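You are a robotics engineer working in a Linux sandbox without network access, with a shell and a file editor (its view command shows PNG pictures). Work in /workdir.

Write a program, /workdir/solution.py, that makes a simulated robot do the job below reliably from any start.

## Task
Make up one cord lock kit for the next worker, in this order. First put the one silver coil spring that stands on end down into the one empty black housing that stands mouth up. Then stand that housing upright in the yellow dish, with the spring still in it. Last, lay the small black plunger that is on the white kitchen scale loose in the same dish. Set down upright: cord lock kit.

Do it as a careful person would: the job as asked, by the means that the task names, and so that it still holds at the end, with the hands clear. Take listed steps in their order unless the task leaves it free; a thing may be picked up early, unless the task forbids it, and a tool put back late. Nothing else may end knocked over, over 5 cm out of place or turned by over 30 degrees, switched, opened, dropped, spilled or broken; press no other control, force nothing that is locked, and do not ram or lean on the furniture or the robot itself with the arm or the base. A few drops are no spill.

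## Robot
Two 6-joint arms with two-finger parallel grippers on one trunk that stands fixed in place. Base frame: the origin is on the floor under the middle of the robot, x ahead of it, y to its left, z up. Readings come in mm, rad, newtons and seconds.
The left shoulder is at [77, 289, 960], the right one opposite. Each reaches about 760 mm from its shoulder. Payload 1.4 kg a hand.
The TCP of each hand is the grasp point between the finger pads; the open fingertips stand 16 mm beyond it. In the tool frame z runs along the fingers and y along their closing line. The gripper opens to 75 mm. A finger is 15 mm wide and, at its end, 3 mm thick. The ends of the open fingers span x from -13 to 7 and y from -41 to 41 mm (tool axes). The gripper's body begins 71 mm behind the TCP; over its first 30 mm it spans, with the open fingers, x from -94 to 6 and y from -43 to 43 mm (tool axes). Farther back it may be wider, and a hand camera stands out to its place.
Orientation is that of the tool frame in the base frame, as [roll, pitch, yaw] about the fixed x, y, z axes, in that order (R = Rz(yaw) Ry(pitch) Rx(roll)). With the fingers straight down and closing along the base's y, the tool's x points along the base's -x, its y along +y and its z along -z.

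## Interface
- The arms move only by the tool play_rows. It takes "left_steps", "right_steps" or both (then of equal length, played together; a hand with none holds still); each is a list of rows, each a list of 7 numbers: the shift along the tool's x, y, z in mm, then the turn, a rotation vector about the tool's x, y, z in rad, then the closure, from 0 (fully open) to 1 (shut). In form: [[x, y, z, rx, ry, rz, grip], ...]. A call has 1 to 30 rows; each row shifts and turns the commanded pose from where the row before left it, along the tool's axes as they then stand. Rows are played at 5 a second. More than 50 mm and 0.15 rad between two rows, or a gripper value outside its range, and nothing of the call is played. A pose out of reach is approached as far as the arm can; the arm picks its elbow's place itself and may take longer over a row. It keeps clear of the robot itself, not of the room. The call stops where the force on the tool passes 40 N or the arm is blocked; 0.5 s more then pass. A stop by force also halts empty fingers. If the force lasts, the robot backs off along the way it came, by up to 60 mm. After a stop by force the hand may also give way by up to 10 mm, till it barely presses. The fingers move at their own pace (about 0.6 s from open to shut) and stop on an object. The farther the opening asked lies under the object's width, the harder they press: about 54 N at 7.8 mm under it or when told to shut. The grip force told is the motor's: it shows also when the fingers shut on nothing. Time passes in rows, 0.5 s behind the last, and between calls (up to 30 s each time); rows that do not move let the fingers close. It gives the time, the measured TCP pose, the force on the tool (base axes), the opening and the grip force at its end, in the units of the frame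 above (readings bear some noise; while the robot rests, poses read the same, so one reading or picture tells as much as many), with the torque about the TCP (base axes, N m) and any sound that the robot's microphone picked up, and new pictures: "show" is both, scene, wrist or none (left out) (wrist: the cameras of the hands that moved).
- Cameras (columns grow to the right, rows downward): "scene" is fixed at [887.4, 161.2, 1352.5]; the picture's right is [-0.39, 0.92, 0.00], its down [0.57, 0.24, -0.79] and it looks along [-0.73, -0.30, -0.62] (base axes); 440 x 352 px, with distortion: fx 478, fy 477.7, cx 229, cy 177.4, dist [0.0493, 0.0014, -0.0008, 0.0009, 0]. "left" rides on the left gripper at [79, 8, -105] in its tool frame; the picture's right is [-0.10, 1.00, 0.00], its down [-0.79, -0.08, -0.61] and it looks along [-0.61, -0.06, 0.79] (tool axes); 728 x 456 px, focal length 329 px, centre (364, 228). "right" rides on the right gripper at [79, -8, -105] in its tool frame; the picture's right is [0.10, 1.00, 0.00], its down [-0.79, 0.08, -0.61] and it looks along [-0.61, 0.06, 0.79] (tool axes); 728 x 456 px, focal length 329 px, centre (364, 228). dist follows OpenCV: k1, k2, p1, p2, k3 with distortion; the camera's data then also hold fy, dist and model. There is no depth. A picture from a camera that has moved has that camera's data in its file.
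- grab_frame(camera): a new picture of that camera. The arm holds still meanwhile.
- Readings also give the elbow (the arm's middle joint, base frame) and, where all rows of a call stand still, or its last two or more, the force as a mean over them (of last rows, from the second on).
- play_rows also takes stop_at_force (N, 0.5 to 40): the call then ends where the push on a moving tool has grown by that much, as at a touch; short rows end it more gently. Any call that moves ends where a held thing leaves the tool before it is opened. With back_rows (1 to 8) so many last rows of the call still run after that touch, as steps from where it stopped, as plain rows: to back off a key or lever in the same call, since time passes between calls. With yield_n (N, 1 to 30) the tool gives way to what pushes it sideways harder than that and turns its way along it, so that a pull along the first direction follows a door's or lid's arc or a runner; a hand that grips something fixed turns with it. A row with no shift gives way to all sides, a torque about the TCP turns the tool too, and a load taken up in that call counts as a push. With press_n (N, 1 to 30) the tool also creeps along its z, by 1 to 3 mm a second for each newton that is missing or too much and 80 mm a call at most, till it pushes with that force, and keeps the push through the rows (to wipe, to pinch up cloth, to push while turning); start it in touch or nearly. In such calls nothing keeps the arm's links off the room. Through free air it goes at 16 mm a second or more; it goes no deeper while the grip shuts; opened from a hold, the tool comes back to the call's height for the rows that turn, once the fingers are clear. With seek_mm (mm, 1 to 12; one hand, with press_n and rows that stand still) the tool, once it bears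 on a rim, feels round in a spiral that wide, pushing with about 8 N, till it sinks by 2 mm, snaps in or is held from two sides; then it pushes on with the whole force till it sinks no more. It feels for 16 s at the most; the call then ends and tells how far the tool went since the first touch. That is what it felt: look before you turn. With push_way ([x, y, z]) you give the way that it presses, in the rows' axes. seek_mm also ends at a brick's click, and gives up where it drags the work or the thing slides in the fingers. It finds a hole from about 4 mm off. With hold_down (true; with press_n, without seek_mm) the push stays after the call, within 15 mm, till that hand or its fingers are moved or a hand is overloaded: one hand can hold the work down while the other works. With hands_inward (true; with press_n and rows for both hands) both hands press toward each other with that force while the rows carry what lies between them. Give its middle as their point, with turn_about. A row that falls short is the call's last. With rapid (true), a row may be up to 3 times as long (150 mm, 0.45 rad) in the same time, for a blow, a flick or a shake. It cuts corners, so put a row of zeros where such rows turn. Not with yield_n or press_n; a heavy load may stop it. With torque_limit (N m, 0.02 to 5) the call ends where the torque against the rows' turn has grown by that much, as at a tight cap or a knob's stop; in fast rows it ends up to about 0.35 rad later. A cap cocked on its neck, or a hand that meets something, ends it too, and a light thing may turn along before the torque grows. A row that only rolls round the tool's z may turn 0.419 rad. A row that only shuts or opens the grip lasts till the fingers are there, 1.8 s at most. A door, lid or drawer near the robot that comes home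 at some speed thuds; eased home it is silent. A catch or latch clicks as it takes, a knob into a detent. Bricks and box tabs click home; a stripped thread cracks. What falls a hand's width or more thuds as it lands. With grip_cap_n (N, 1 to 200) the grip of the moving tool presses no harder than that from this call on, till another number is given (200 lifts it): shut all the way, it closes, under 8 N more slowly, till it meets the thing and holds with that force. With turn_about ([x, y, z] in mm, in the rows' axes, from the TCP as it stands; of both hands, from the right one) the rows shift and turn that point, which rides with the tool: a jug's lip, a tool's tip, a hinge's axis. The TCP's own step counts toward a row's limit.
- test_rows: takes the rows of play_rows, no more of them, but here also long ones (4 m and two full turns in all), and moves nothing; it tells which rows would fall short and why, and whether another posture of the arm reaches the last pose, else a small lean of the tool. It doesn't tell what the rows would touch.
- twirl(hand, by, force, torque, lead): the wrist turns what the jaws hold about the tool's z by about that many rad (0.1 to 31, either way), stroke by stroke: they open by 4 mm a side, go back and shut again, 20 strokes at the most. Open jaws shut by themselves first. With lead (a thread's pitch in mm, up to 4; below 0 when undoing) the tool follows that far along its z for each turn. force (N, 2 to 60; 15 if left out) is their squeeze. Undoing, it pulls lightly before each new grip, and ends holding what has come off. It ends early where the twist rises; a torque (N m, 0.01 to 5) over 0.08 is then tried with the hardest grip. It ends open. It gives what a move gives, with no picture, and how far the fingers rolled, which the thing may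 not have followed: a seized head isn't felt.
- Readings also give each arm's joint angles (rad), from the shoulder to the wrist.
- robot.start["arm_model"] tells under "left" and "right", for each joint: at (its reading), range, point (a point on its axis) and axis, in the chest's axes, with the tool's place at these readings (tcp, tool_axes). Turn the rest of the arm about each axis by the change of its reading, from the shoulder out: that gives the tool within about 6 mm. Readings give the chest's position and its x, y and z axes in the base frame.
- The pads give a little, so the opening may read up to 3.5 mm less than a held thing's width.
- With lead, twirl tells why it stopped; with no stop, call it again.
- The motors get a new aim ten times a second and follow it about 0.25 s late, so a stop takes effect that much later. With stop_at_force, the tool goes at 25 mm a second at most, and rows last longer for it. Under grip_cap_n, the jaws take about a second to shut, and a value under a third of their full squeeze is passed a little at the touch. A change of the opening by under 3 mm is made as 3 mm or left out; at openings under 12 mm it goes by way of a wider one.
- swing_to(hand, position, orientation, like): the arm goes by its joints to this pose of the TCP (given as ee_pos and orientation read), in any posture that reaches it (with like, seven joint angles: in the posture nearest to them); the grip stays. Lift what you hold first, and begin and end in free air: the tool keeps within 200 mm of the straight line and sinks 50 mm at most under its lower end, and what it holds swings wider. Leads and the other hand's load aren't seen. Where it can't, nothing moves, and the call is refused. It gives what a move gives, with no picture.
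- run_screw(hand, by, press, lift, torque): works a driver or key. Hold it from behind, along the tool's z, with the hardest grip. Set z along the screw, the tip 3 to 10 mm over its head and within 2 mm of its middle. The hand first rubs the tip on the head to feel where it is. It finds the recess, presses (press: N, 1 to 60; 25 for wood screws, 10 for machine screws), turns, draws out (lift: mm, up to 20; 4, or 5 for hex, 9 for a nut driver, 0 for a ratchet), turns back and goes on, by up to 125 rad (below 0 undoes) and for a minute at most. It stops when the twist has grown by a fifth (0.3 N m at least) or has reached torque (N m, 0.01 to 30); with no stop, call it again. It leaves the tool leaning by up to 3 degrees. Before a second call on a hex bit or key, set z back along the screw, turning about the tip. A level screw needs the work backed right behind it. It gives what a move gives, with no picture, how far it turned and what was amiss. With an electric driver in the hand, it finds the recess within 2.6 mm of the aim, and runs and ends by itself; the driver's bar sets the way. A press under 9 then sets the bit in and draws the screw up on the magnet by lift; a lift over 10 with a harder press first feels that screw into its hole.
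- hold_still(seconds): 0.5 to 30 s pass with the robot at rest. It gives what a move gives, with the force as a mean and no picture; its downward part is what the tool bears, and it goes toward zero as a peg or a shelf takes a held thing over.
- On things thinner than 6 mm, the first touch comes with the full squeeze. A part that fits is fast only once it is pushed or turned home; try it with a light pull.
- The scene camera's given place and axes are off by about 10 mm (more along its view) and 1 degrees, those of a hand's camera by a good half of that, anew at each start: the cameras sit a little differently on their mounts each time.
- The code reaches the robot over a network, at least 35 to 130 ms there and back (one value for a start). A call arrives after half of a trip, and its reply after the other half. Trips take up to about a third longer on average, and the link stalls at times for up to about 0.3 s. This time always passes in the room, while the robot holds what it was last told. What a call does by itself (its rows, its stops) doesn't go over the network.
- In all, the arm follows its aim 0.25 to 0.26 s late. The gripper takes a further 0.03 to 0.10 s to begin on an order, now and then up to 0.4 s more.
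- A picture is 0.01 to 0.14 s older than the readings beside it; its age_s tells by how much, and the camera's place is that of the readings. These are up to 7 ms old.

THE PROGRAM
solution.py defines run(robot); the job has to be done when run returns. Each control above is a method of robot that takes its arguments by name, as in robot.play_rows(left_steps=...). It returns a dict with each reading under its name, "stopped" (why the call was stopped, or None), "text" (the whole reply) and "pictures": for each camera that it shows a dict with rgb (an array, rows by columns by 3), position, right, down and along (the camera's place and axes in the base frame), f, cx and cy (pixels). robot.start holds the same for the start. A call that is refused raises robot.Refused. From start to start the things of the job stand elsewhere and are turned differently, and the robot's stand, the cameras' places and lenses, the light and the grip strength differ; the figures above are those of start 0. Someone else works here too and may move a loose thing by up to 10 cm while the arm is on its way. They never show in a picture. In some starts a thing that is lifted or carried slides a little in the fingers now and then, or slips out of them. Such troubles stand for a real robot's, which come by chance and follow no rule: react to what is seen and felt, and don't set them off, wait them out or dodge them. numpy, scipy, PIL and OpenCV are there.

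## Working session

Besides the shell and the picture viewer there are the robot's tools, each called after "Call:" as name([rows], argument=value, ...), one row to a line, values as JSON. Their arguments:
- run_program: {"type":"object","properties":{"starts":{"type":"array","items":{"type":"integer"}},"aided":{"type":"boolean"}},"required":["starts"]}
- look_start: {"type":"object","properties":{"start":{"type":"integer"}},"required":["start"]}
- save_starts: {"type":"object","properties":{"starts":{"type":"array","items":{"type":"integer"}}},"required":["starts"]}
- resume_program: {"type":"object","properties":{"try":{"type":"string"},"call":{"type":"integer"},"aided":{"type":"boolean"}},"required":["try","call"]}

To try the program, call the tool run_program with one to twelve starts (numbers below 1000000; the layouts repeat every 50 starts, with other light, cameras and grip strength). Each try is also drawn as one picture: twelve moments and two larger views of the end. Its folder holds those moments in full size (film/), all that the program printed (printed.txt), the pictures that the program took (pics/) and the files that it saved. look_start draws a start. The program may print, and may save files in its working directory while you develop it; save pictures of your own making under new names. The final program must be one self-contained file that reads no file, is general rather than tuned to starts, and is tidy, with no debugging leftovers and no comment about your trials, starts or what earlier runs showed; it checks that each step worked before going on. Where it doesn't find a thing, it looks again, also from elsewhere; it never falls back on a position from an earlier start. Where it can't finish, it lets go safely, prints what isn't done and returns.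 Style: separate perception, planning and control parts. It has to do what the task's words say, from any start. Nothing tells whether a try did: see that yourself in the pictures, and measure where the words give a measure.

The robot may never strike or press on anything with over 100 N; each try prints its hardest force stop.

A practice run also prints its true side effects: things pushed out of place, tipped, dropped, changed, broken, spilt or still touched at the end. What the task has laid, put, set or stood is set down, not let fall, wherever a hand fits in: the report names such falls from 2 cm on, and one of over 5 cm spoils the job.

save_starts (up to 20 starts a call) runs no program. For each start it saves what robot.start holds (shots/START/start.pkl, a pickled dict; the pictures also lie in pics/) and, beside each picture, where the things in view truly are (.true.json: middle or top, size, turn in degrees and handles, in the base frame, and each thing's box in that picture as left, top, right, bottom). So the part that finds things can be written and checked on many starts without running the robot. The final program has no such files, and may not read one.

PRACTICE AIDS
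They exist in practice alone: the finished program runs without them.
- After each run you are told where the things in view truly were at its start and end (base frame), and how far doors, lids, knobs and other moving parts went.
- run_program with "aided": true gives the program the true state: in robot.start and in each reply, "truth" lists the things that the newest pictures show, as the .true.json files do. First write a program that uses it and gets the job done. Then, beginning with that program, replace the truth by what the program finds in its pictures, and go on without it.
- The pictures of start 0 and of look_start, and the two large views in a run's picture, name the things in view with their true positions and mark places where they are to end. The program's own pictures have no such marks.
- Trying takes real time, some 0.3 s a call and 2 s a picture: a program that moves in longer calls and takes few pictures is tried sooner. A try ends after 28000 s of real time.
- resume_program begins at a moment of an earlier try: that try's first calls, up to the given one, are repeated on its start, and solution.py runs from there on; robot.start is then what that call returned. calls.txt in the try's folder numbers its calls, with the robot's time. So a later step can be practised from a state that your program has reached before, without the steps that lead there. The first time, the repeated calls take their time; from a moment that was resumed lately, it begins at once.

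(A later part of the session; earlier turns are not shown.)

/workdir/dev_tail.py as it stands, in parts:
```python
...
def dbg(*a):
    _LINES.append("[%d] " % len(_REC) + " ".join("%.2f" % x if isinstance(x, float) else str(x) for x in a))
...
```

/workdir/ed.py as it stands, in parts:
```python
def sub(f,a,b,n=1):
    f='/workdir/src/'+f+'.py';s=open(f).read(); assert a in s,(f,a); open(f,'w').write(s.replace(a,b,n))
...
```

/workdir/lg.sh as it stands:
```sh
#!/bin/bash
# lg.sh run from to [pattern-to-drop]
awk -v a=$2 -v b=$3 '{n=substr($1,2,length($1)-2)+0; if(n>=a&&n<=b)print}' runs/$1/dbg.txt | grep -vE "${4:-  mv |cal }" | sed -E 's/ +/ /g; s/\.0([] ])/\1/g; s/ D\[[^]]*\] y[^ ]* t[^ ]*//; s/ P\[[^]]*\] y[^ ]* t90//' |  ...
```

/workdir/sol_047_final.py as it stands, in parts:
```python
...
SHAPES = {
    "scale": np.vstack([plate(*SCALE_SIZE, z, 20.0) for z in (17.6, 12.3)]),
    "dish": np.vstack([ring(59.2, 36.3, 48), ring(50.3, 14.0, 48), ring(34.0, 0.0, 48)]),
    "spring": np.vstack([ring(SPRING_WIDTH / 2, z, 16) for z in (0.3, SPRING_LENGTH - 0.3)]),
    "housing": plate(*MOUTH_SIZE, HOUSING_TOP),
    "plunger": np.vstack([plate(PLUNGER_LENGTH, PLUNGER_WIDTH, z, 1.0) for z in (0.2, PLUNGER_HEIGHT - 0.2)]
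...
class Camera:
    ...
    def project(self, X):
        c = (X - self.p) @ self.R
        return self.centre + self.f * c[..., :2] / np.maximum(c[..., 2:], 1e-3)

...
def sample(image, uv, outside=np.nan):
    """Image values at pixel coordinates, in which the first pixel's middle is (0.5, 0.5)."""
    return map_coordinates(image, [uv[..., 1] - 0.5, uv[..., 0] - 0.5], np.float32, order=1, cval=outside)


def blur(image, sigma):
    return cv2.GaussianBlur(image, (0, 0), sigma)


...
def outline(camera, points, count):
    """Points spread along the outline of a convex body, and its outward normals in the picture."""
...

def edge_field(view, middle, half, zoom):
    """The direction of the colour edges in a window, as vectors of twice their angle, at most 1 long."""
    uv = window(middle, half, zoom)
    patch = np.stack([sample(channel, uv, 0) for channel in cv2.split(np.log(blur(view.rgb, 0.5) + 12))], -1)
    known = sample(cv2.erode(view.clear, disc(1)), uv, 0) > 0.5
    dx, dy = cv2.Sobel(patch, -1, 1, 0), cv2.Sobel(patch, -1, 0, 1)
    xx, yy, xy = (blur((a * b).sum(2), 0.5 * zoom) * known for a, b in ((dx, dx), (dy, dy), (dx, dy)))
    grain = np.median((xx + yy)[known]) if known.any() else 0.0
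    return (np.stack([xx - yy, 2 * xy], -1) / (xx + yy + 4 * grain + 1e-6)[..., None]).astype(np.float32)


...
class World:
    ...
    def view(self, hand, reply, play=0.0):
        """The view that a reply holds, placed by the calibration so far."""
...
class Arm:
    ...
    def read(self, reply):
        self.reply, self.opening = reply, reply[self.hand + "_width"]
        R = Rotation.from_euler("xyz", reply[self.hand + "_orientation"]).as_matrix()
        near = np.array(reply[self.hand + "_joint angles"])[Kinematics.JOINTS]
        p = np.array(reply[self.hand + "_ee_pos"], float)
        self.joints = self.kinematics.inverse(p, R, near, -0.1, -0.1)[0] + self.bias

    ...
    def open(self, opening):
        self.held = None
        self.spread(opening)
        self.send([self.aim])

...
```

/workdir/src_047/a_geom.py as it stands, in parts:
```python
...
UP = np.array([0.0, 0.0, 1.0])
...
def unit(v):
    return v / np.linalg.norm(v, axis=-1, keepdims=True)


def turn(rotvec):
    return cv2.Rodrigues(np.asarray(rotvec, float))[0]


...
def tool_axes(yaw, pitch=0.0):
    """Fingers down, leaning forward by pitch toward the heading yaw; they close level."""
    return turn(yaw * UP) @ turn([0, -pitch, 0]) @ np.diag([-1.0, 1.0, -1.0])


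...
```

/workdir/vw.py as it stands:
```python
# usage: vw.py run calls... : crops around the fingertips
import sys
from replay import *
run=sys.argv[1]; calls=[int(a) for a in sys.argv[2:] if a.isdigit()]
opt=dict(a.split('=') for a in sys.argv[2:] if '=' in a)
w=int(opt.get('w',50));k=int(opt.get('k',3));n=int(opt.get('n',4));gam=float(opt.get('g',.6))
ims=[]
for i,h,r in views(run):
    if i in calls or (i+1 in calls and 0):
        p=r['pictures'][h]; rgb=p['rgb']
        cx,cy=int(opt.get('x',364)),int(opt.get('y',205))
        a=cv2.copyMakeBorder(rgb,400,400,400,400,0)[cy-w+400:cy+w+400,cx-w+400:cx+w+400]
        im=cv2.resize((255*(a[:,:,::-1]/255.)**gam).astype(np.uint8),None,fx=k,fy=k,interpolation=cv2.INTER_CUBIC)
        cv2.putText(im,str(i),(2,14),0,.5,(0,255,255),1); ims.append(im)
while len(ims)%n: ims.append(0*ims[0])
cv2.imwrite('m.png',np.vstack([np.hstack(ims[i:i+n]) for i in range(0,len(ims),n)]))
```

```bash
cd /workdir && cat t9.py; cat ed.py; ./lg.sh 048_start98 95 125; ./lg.sh 048_start48 125 200 | head -60
```

```text
from lib import *
D=lambda a:int(round(np.degrees(a)))
Y=lambda R:np.arctan2(-R[0,1],R[1,1])
for s in range(35):
    S=shot(s);T=truth(s);W=World(S);t0=time.time()
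    sc=T['kitchen scale'];syaw=np.radians(sc['yaw']-90)
    W.expect('scale',ctr(sc),syaw);W.expect('dish',ctr(T['yellow dish']));W.expect('spring',ctr(T['coil spring']))
    h=T['cord lock housing with spring'];W.expect('housing',ctr(h),np.radians(h['yaw']))
    pl=T['cord lock plunger'];W.expect('plunger',ctr(pl),np.radians(pl['yaw']-90))
    P=lambda n:W.place(W.things[n])
    out='%2d'%s
    try:
        hand=nearest_hands(W,P('spring'),P('housing'))[0]
        far=W.kinematics[hand].distance(P('housing'))>UPRIGHT_REACH or not plan_spring(W,hand);spot=(work_spots(W,hand)[0] if far else P('housing'))
        if far: out+=' MOVE %s'%(spot-P('housing'))[:2].round()
        if far or abs(off_line(W,hand))>0.18:
            g,R=plan_turn(W,sorted(HANDS,key=lambda o:o!=hand),'housing',hand,spot);y=Y(R);W.things['housing'].pose[:2]=spot[:2];out+=' T %s p%2d by%4d'%(g.hand[0],D(g.pitch),D(y-g.yaw));W.things['housing'].pose[2]=y
        else: out+=' '*15
        g=plan_spring(W,hand);b=Grasp(hand,'housing',along_housing(W,hand),g.pitch,25)
        out+=' S %s p%2d room %3.0f %3.0f hroom %3.0f'%(hand[0],D(g.pitch),g.room(W,P('spring')),g.room(W,P('spring')-11.5*UP),b.room(W,P('housing')-9*UP));del W.things['spring']
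        if not any(serves_dish(W,h,PITCHES[-2]) for h in HANDS):
            h,p,R,by=plan_pull(W,41.);W.things['dish'].pose[:2]+=by[:2];out+=' PULL %s %d'%(h[0],D(np.arccos(-R[2,2])))
        hands=nearest_hands(W,P('dish'))
        g=plan_housing(W,hands)
        if g is None:
            g,R=plan_turn(W,hands,'housing',hands[0],P('housing'));y=Y(R);out+=' T %s p%2d by%4d'%(g.hand[0],D(g.pitch),D(y-g.yaw));W.things['housing'].pose[2]=y
            g=plan_housing(W,hands)
        d,R=housing_spot(W,g)
        out+=' | H %s p%2d off %4d'%(g.hand[0],D(g.pitch),D(g.yaw-W.kinematics[g.hand].bearing(P('housing'))))
        W.expect('housing',d,Y(R))
        g=plan_plunger(W,hands,PITCHES[-3])
        if g is None:
            sp=nearer_spot(W,hands[0]);g,R=plan_turn(W,nearest_hands(W,P('plunger')),'plunger',hands[0],sp);y=Y(R);out+=' PT %s p%2d by%4d mv%d'%(g.hand[0],D(g.pitch),D(y-g.yaw),np.linalg.norm(sp-P('plunger')));W.things['plunger'].pose[:3]=[*sp[:2],y]
            g=plan_plunger(W,hands,PITCHES[-1])
        sp,R=plunger_spot(W,g)
        out+=' | P %s p%2d>%2d o%d off %4d sep %.0f z%.0f'%(g.hand[0],D(g.pitch),D(np.arccos(min(1,-R[2,2]))),g.opening,D(g.yaw-W.kinematics[g.hand].bearing(P('plunger'))),np.linalg.norm(sp-d),sp[2]-757)
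    except (TypeError,AttributeError) as e: out+=' FAIL'
    print(out,'%.1fs'%(time.time()-t0))
def sub(f,a,b,n=1):
    f='/workdir/src/'+f+'.py';s=open(f).read(); assert a in s,(f,a); open(f,'w').write(s.replace(a,b,n))
def cut(f,a,b,new):
    f='/workdir/src/'+f+'.py';s=open(f).read(); i=s.index(a); j=s.index(b,i+1) if b else len(s); open(f,'w').write(s[:i]+new+s[j:])
[96] see spring [ 0.4 -0.4 -0] 0 0.23
[96] take spring miss [ 1.4 -1.2 2.4]
[98] see spring [ 0.3 -0.5 0] 0 0.22
[98] take spring miss [ 0 -0.8 2.8]
[100] see spring [-0.2 0.8 0] 0 0.31
[100] take spring miss [-0.3 0.8 0.3]
[100] truth S[469 -61 758] y-159 t0 H[411 -41 762] y38 t0
[101] gripped spring 5.20 7.70 [ 0.8 0 25.2]
[103] truth S[469 -61 801] y-161 t1 H[411 -41 762] y38 t0
[105] see housing [0.1 1.6 0] 37 0.78 glint 0.46
[107] mouth (array([0.3, 0.3, 0]), 29)
[107] aim [ 0.8 0.4 11.8]
[107] truth S[413 -38 796] y-180 t0 H[411 -41 762] y38 t0
[109] mouth (array([-0.0, -1.5, 0]), 26)
[109] aim [ 2.3 -1 6.4]
[109] truth S[413 -38 790] y180 t0 H[411 -41 762] y38 t0
[111] mouth (array([ 0.0, -0.8, 0]), 20)
[111] aim [ 1.2 -0.4 5]
[111] truth S[413 -39 789] y180 t0 H[411 -41 762] y38 t0
[113] mouth (array([ 0.1, 0.4, -0]), 19)
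[113] aim [1.1 0.1 4.7]
[113] truth S[413 -39 788] y180 t0 H[411 -41 762] y38 t0
[114] sink 4.50 False 5.18 3.69
[115] truth S[416 -37 781] y178 t2 H[412 -40 762] y38 t14
[118] see housing [-2.6 -2 0] 36 0.78 glint 0.43
[120] mouth (array([-0.5, 0.4, 0]), 28)
[120] aim [ 0.4 0.3 10.8]
[120] truth S[411 -41 793] y177 t0 H[408 -43 762] y38 t0
[122] mouth (array([ 0.0, -0.5, 0]), 24)
[122] aim [ 1.1 -0.5 6.8]
[122] truth S[411 -40 789] y177 t0 H[408 -43 762] y38 t0
[124] mouth (array([-0.5, 0.1, -0]), 22)
[124] aim [ 1.4 -0.1 6.3]
[124] truth S[411 -40 788] y178 t0 H[408 -43 762] y38 t0
[125] sink 4.50 False 5.30 2.72
[125] mouth (array([-0.1, -0.0, -0]), 26)
[125] aim [ 2.6 -0.2 6.9]
[125] truth S[411 -38 790] y180 t0 H[410 -40 762] y38 t0
[127] mouth (array([-0.7, 0.5, 0]), 20)
[127] aim [1.2 0.3 4.9]
[127] truth S[411 -39 788] y180 t0 H[410 -40 762] y38 t0
[128] sink 4.50 False 1.33 4.26
[129] truth S[411 -39 780] y180 t1 H[410 -40 762] y38 t0
[130] sink 5.80 True 2.07 6.90
[131] truth S[410 -39 776] y180 t1 H[410 -40 762] y38 t0
[132] sink 5.80 True 1.31 5.53
[133] truth S[410 -39 778] y179 t1 H[410 -40 762] y38 t0
[134] sink 5.80 True -0.94 6.76
[135] truth S[408 -40 777] y179 t1 H[409 -40 762] y38 t0
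[137] truth S[409 -40 761] y179 t0 H[409 -40 762] y38 t0
[139] see housing [ 0.2 -0.9 0] 40 0.71 glint 1.82
[142] see housing [0.9 1.1 0] 38 0.74 glint 2.45
[144] see housing [-0.8 0.8 0] 38 0.74 glint 1.68
[146] see housing [ 1.1 -0.5 0] 38 0.73 glint 1.42
[146] take housing miss [-1 -2.4 -0.3]
[148] see housing [ 0 -0.2 0] 36 0.79 glint 1.37
[148] take housing miss [-0.9 -0.3 0.4]
[149] PINCH 0.00 26.06
[150] truth S[409 -40 761] y179 t0 H[409 -40 762] y38 t0
[154] see housing [-2.7 -0.6 0] 40 0.67 glint 2.47
[156] see housing [1.2 0.9 0] 34 0.53 glint 2.42
[158] see housing [ 0.3 -2.8 0] 38 0.69 glint 2.42
[160] see dish [-20.6 1 0.9] 0 0
[162] see dish [-0.8 -0.4 -0.4] 0 0
[162] PULL right [-38.7 -13.4 0]
[164] see dish [-4.1 1.9 1.4] 0 0
[166] see dish [-0.5 -1.2 1.1] 0 0
[168] truth S[409 -40 761] y179 t0 H[409 -40 762] y38 t0
[170] truth S[409 -40 761] y179 t0 H[409 -40 762] y38 t0
[170] 8.60
[172] truth S[409 -40 761] y179 t0 H[409 -40 762] y38 t0
[177] see dish [32.3 12.9 1.1] 0 0
[179] see dish [ 0.4 0.5 -0.9] 0 0
[179] truth S[409 -40 761] y179 t0 H[409 -40 762] y38 t0
[179] left 37.27
[181] see housing [-1.5 -0.7 0] 36 0.66 glint 2.55
[183] see housing [0.6 0.5 0] 38 0.55 glint 3.81
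[185] see dish [-0.7 -0.7 0.6] 0 0
[187] see dish [-0.7 1.1 -0.7] 0 0
[187] PULL right [-35.2 -12.2 0]
[189] see dish [-2.9 2.6 0.8] 0 0
[191] see dish [ 0.3 -1.4 0.7] 0 0
[194] truth S[409 -40 761] y179 t0 H[409 -40 762] y38 t0
[196] truth S[409 -40 761] y179 t0 H[409 -40 762] y38 t0
[196] 8.20
[198] truth S[409 -40 761] y179 t0 H[409 -40 762] y38 t0
```

View /workdir/runs/049_start48/pics/000_scene.png

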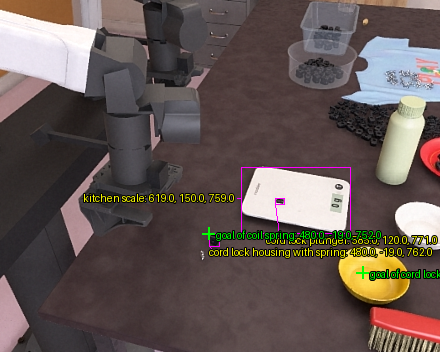

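```bash
cd /workdir; cat lib.py; grep -E "truth" runs/048_start48/dbg.txt | awk '{n=substr($1,2,length($1)-2)+0; if(n>=160)print}' | sed -E 's/ +/ /g' | cut -c1-60 | head -30; python vw.py runs/048_start48 166 168 170 172 191 194 196 198 w=110 k=2 n=4 g=0.7
```

```text
import pickle,json,glob,sys,time
for _f in ('a_geom','b_see','b2_things','c_world','d_plan'): exec(compile(open(f'/workdir/src/{_f}.py').read(),_f,'exec'),globals())
np.set_printoptions(suppress=True,linewidth=220,precision=2)
def loadlog(p):
    L=pickle.load(open(p+'/log.pkl','rb'));return L,{t['name']:t for t in L[0][2].get('truth',[])}
def truth(s):
    T={}
    for f in sorted(glob.glob(f'shots/{s}/pics/*.true.json')):
        J=json.load(open(f)); J=J if isinstance(J,list) else J.get('things',J)
        for t in J: T.setdefault(t['name'],t)
    return T
def shot(s): return pickle.load(open(f'shots/{s}/start.pkl','rb'))
def ctr(t): return np.array(t.get('centre',t.get('top')),float)
class Plot:
    def __init__(s,xl,yl,title='',w=400,h=260,gx=None,gy=None):
        s.xl,s.yl,s.w,s.h=xl,yl,w,h;s.im=np.full((h,w,3),255,np.uint8)
        for g,l,ax in((gx,xl,0),(gy,yl,1)):
            if g:
                for t in np.arange(np.ceil(l[0]/g)*g,l[1],g):
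                    a,b=(s.px(t,yl[0]),s.px(t,yl[1])) if ax==0 else (s.px(xl[0],t),s.px(xl[1],t))
                    cv2.line(s.im,a,b,(0,0,0) if abs(t)<1e-9 else (220,220,220),1);cv2.putText(s.im,'%g'%round(t,3),(a[0]+2,a[1]-2),0,.35,(90,90,90),1)
        cv2.putText(s.im,title,(30,14),0,.5,(0,0,0),1);cv2.rectangle(s.im,(0,0),(w-1,h-1),(0,0,0))
    def px(s,x,y): return int((x-s.xl[0])/(s.xl[1]-s.xl[0])*s.w),int((s.yl[1]-y)/(s.yl[1]-s.yl[0])*s.h)
    def dots(s,x,y,c=(255,0,0)):
        for a,b in zip(x,y): cv2.circle(s.im,s.px(a,b),1,c,-1)
def sheet(ims,n,out='m.png'):
    ims=[getattr(i,'im',i) for i in ims]
    while len(ims)%n: ims.append(0*ims[0])
    cv2.imwrite(out,np.vstack([np.hstack(ims[i:i+n]) for i in range(0,len(ims),n)]))
def zoom(v,u,w=36,k=3,gam=.6,marks=(),text=''):
    x0,y0=int(u[0])-w,int(u[1])-w
    a=cv2.copyMakeBorder(v.rgb,300,300,300,300,0)[max(y0+300,0):,max(x0+300,0):][:2*w,:2*w]
    if a.shape[:2]!=(2*w,2*w): a=np.zeros((2*w,2*w,3))
    im=cv2.resize((255*(a[:,:,::-1]/255.)**gam).astype(np.uint8),None,fx=k,fy=k,interpolation=cv2.INTER_CUBIC)
    for uv,c in marks:
        for p in np.atleast_2d(uv): cv2.circle(im,tuple(np.round((p-[x0,y0])*k*8-4).astype(int)),6,c,-1,shift=3)
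    cv2.putText(im,text,(2,12),0,.45,(0,255,255),1)
    return im
[168] truth D[782.0 -37.0 757.0] y-177.0 tNone S[409.0 -40.0
[170] truth D[779.0 -35.0 757.0] y-174.0 tNone S[409.0 -40.0
[172] truth D[776.0 -36.0 757.0] y-173.0 tNone S[409.0 -40.0
[179] truth D[776.0 -36.0 757.0] y-173.0 tNone S[409.0 -40.0
[194] truth D[776.0 -36.0 757.0] y-173.0 tNone S[409.0 -40.0
[196] truth D[778.0 -35.0 757.0] y-173.0 tNone S[409.0 -40.0
[198] truth D[750.0 -46.0 757.0] y-172.0 tNone S[409.0 -40.0
[205] truth D[750.0 -46.0 757.0] y-172.0 tNone S[409.0 -40.0
[214] truth D[750.0 -46.0 757.0] y-172.0 tNone S[409.0 -40.0
[223] truth D[750.0 -46.0 757.0] y-172.0 tNone S[409.0 -40.0
[232] truth D[750.0 -46.0 757.0] y-172.0 tNone S[409.0 -40.0
[241] truth D[750.0 -46.0 757.0] y-172.0 tNone S[409.0 -40.0
[250] truth D[750.0 -46.0 757.0] y-172.0 tNone S[409.0 -40.0
[259] truth D[750.0 -46.0 757.0] y-172.0 tNone S[409.0 -40.0
[268] truth D[750.0 -46.0 757.0] y-172.0 tNone S[409.0 -40.0
[277] truth D[750.0 -46.0 757.0] y-172.0 tNone S[409.0 -40.0
```

View /workdir/m.png

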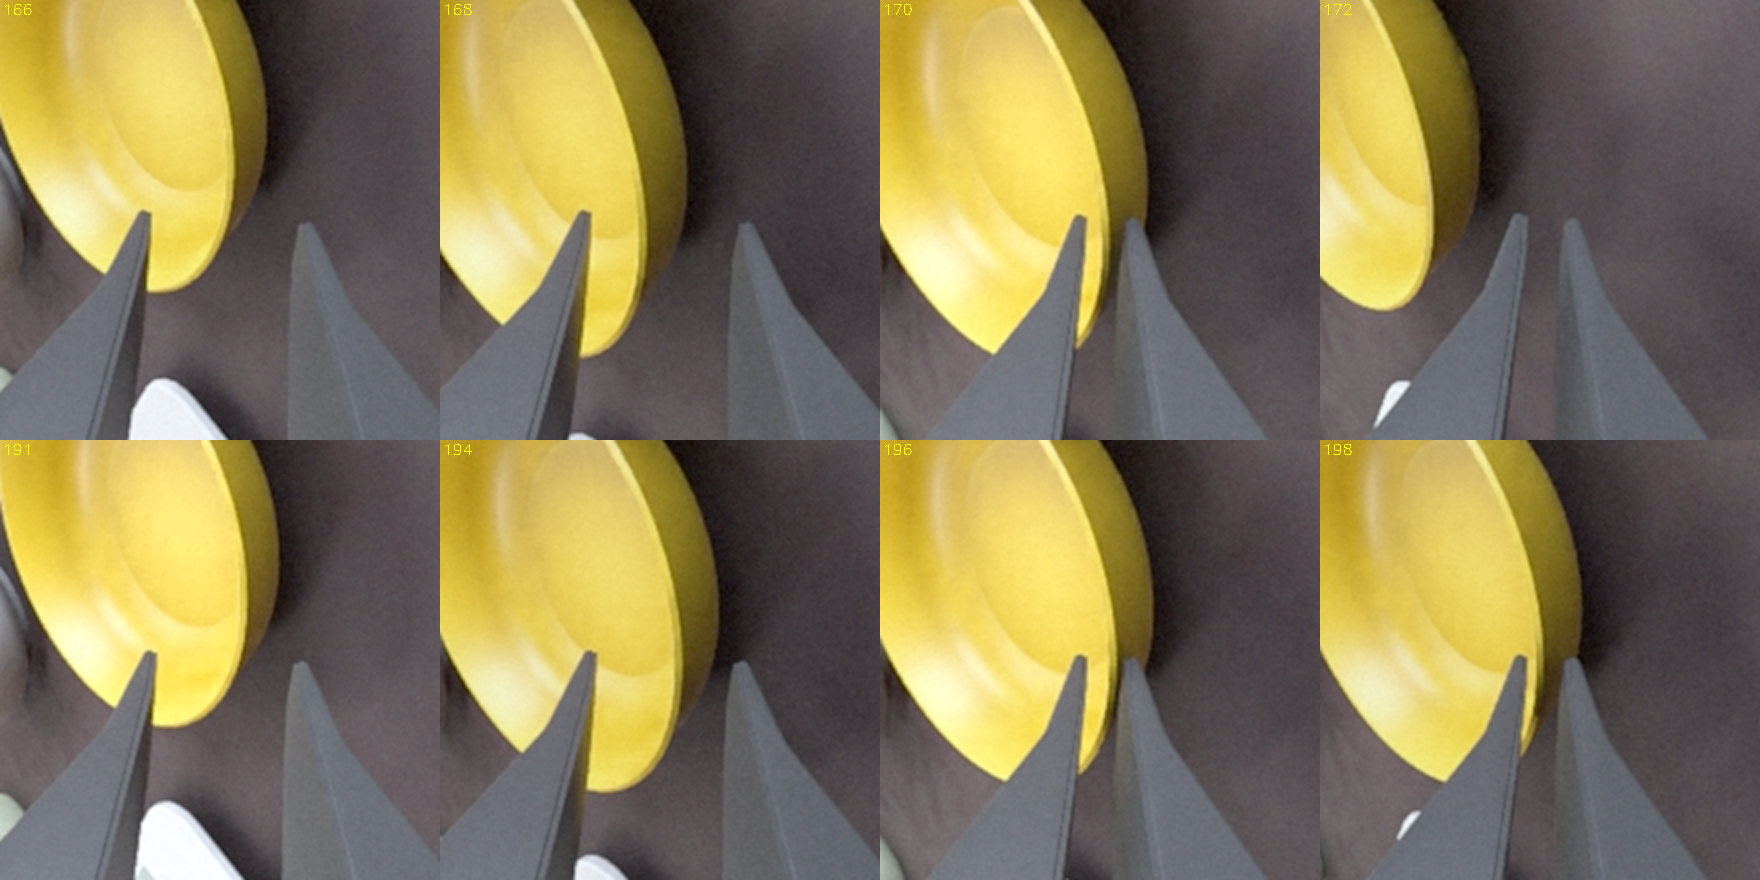

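```bash
cd /workdir && cat > t93.py <<'E'
import glob,re,numpy as np,sys
rows=[]
for f in sorted(sum((glob.glob('runs/%s*/dbg.txt'%a) for a in sys.argv[1:]),[])):
    last=None
    for l in open(f):
        if '] aim' in l: last=[float(x) for x in re.findall(r'-?\d+\.\d',l.split('aim')[1])]
        if '] sink 4.5' in l and last:
            a=l.split(); rows.append(last+[float(a[4]),float(a[5])]); last=None
R=np.array(rows);print(len(R),R.mean(0).round(2),R.std(0).round(2));print(np.corrcoef(R.T).round(2))
ok=R[:,4]>2.2
A=np.c_[np.ones(ok.sum()),R[ok,0],R[ok,2]-6]
for k in (3,4):
    c=np.linalg.lstsq(A,R[ok,k],rcond=None)[0];print(c.round(2),(R[ok,k]-A@c).std().round(2))
print(R[(R[:,3]>1.8)|~ok])
E
python t93.py 03[6-9] 04
```

```text
77 [ 0.13 -0.    6.06  0.48  3.21] [0.7  0.16 0.91 1.25 1.11]
[[ 1.    0.05  0.34  0.44  0.06]
 [ 0.05  1.    0.21  0.05  0.02]
 [ 0.34  0.21  1.    0.02  0.09]
 [ 0.44  0.05  0.02  1.   -0.43]
 [ 0.06  0.02  0.09 -0.43  1.  ]]
[ 0.23  1.03 -0.22] 1.0
[ 3.52 -0.14  0.  ] 0.82
[[-1.   -0.1   4.2  -0.4   0.59]
 [-0.2   0.4   6.4   1.17  0.55]
 [ 0.4   0.1   6.8   0.47  1.9 ]
 [ 0.5  -0.2   7.4   2.35  0.65]
 [ 0.    0.    7.1   3.33  0.96]
 [-1.4   0.    4.    2.7   1.26]
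 [-0.3  -0.    4.6   0.51  1.06]
 [ 1.5  -0.1   7.1   1.95  2.76]
 [ 0.1   0.2   5.5   0.99  1.4 ]
 [-0.   -0.2   5.    0.36  1.34]
 [ 1.5  -0.1   6.    2.91  3.46]
 [ 1.1   0.1   4.7   5.18  3.69]
 [ 1.4  -0.1   6.3   5.3   2.72]]
```

```bash
cd /workdir && cat > e17.py <<'E'
from ed import *
sub('b2_things','def edge_field(','''def find_held_foot(view, foot, axes):
    """Where in the tool frame a held spring's foot is, by its end against a plain ground; else where it was."""
    camera, steps = view.tool_camera, np.arange(-12, 12.1, 0.25)
    points, normals = outline(camera, foot + SHAPES["spring"] @ axes.T, 80)
    way = unit(camera.project(foot) - camera.project(foot + axes[:, 2]))
    lines = camera.project(points[normals @ way > 0.55])[:, None] + steps[:, None] * way
    values = np.log(sample(blur(view.grey, 0.5), lines, 0) + 8)
    values -= np.median(values[:, steps > 7], 1, keepdims=True)
    grain = values[:, steps > 7].std()
    end = steps[np.cumsum((np.abs(values) > max(4 * grain, 0.08)).mean(0) - 0.3).argmax()] - 0.4
    view.dbg = (end, grain)
    if grain > 0.045 or not -10 < end < 6:
        return foot
    ray = camera.ray(camera.project(foot) + end * way)
    normal = unit(axes[:, 2] - 0.2 * unit(np.cross([0, 1, 0], axes[:, 2])) * np.sign(axes[2, 2]))
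    return (camera.p + ray * ((foot - camera.p) @ normal) / (ray @ normal)) * [1, 0, 1]


def edge_field(''')
E
cat > t94.py <<'E'
import numpy as np
exec(open('src/a_geom.py').read())
for p in (0,.5):
    R=tool_axes(0.3,p);axes=R.T@turn(1.0*UP);print(axes[:,2],np.cross([0,1,0],axes[:,2]))
E
python t94.py
```

```text
[ 0.  0. -1.] [-1.  0.  0.]
[-0.47942554  0.         -0.87758256] [-0.87758256  0.          0.47942554]
```

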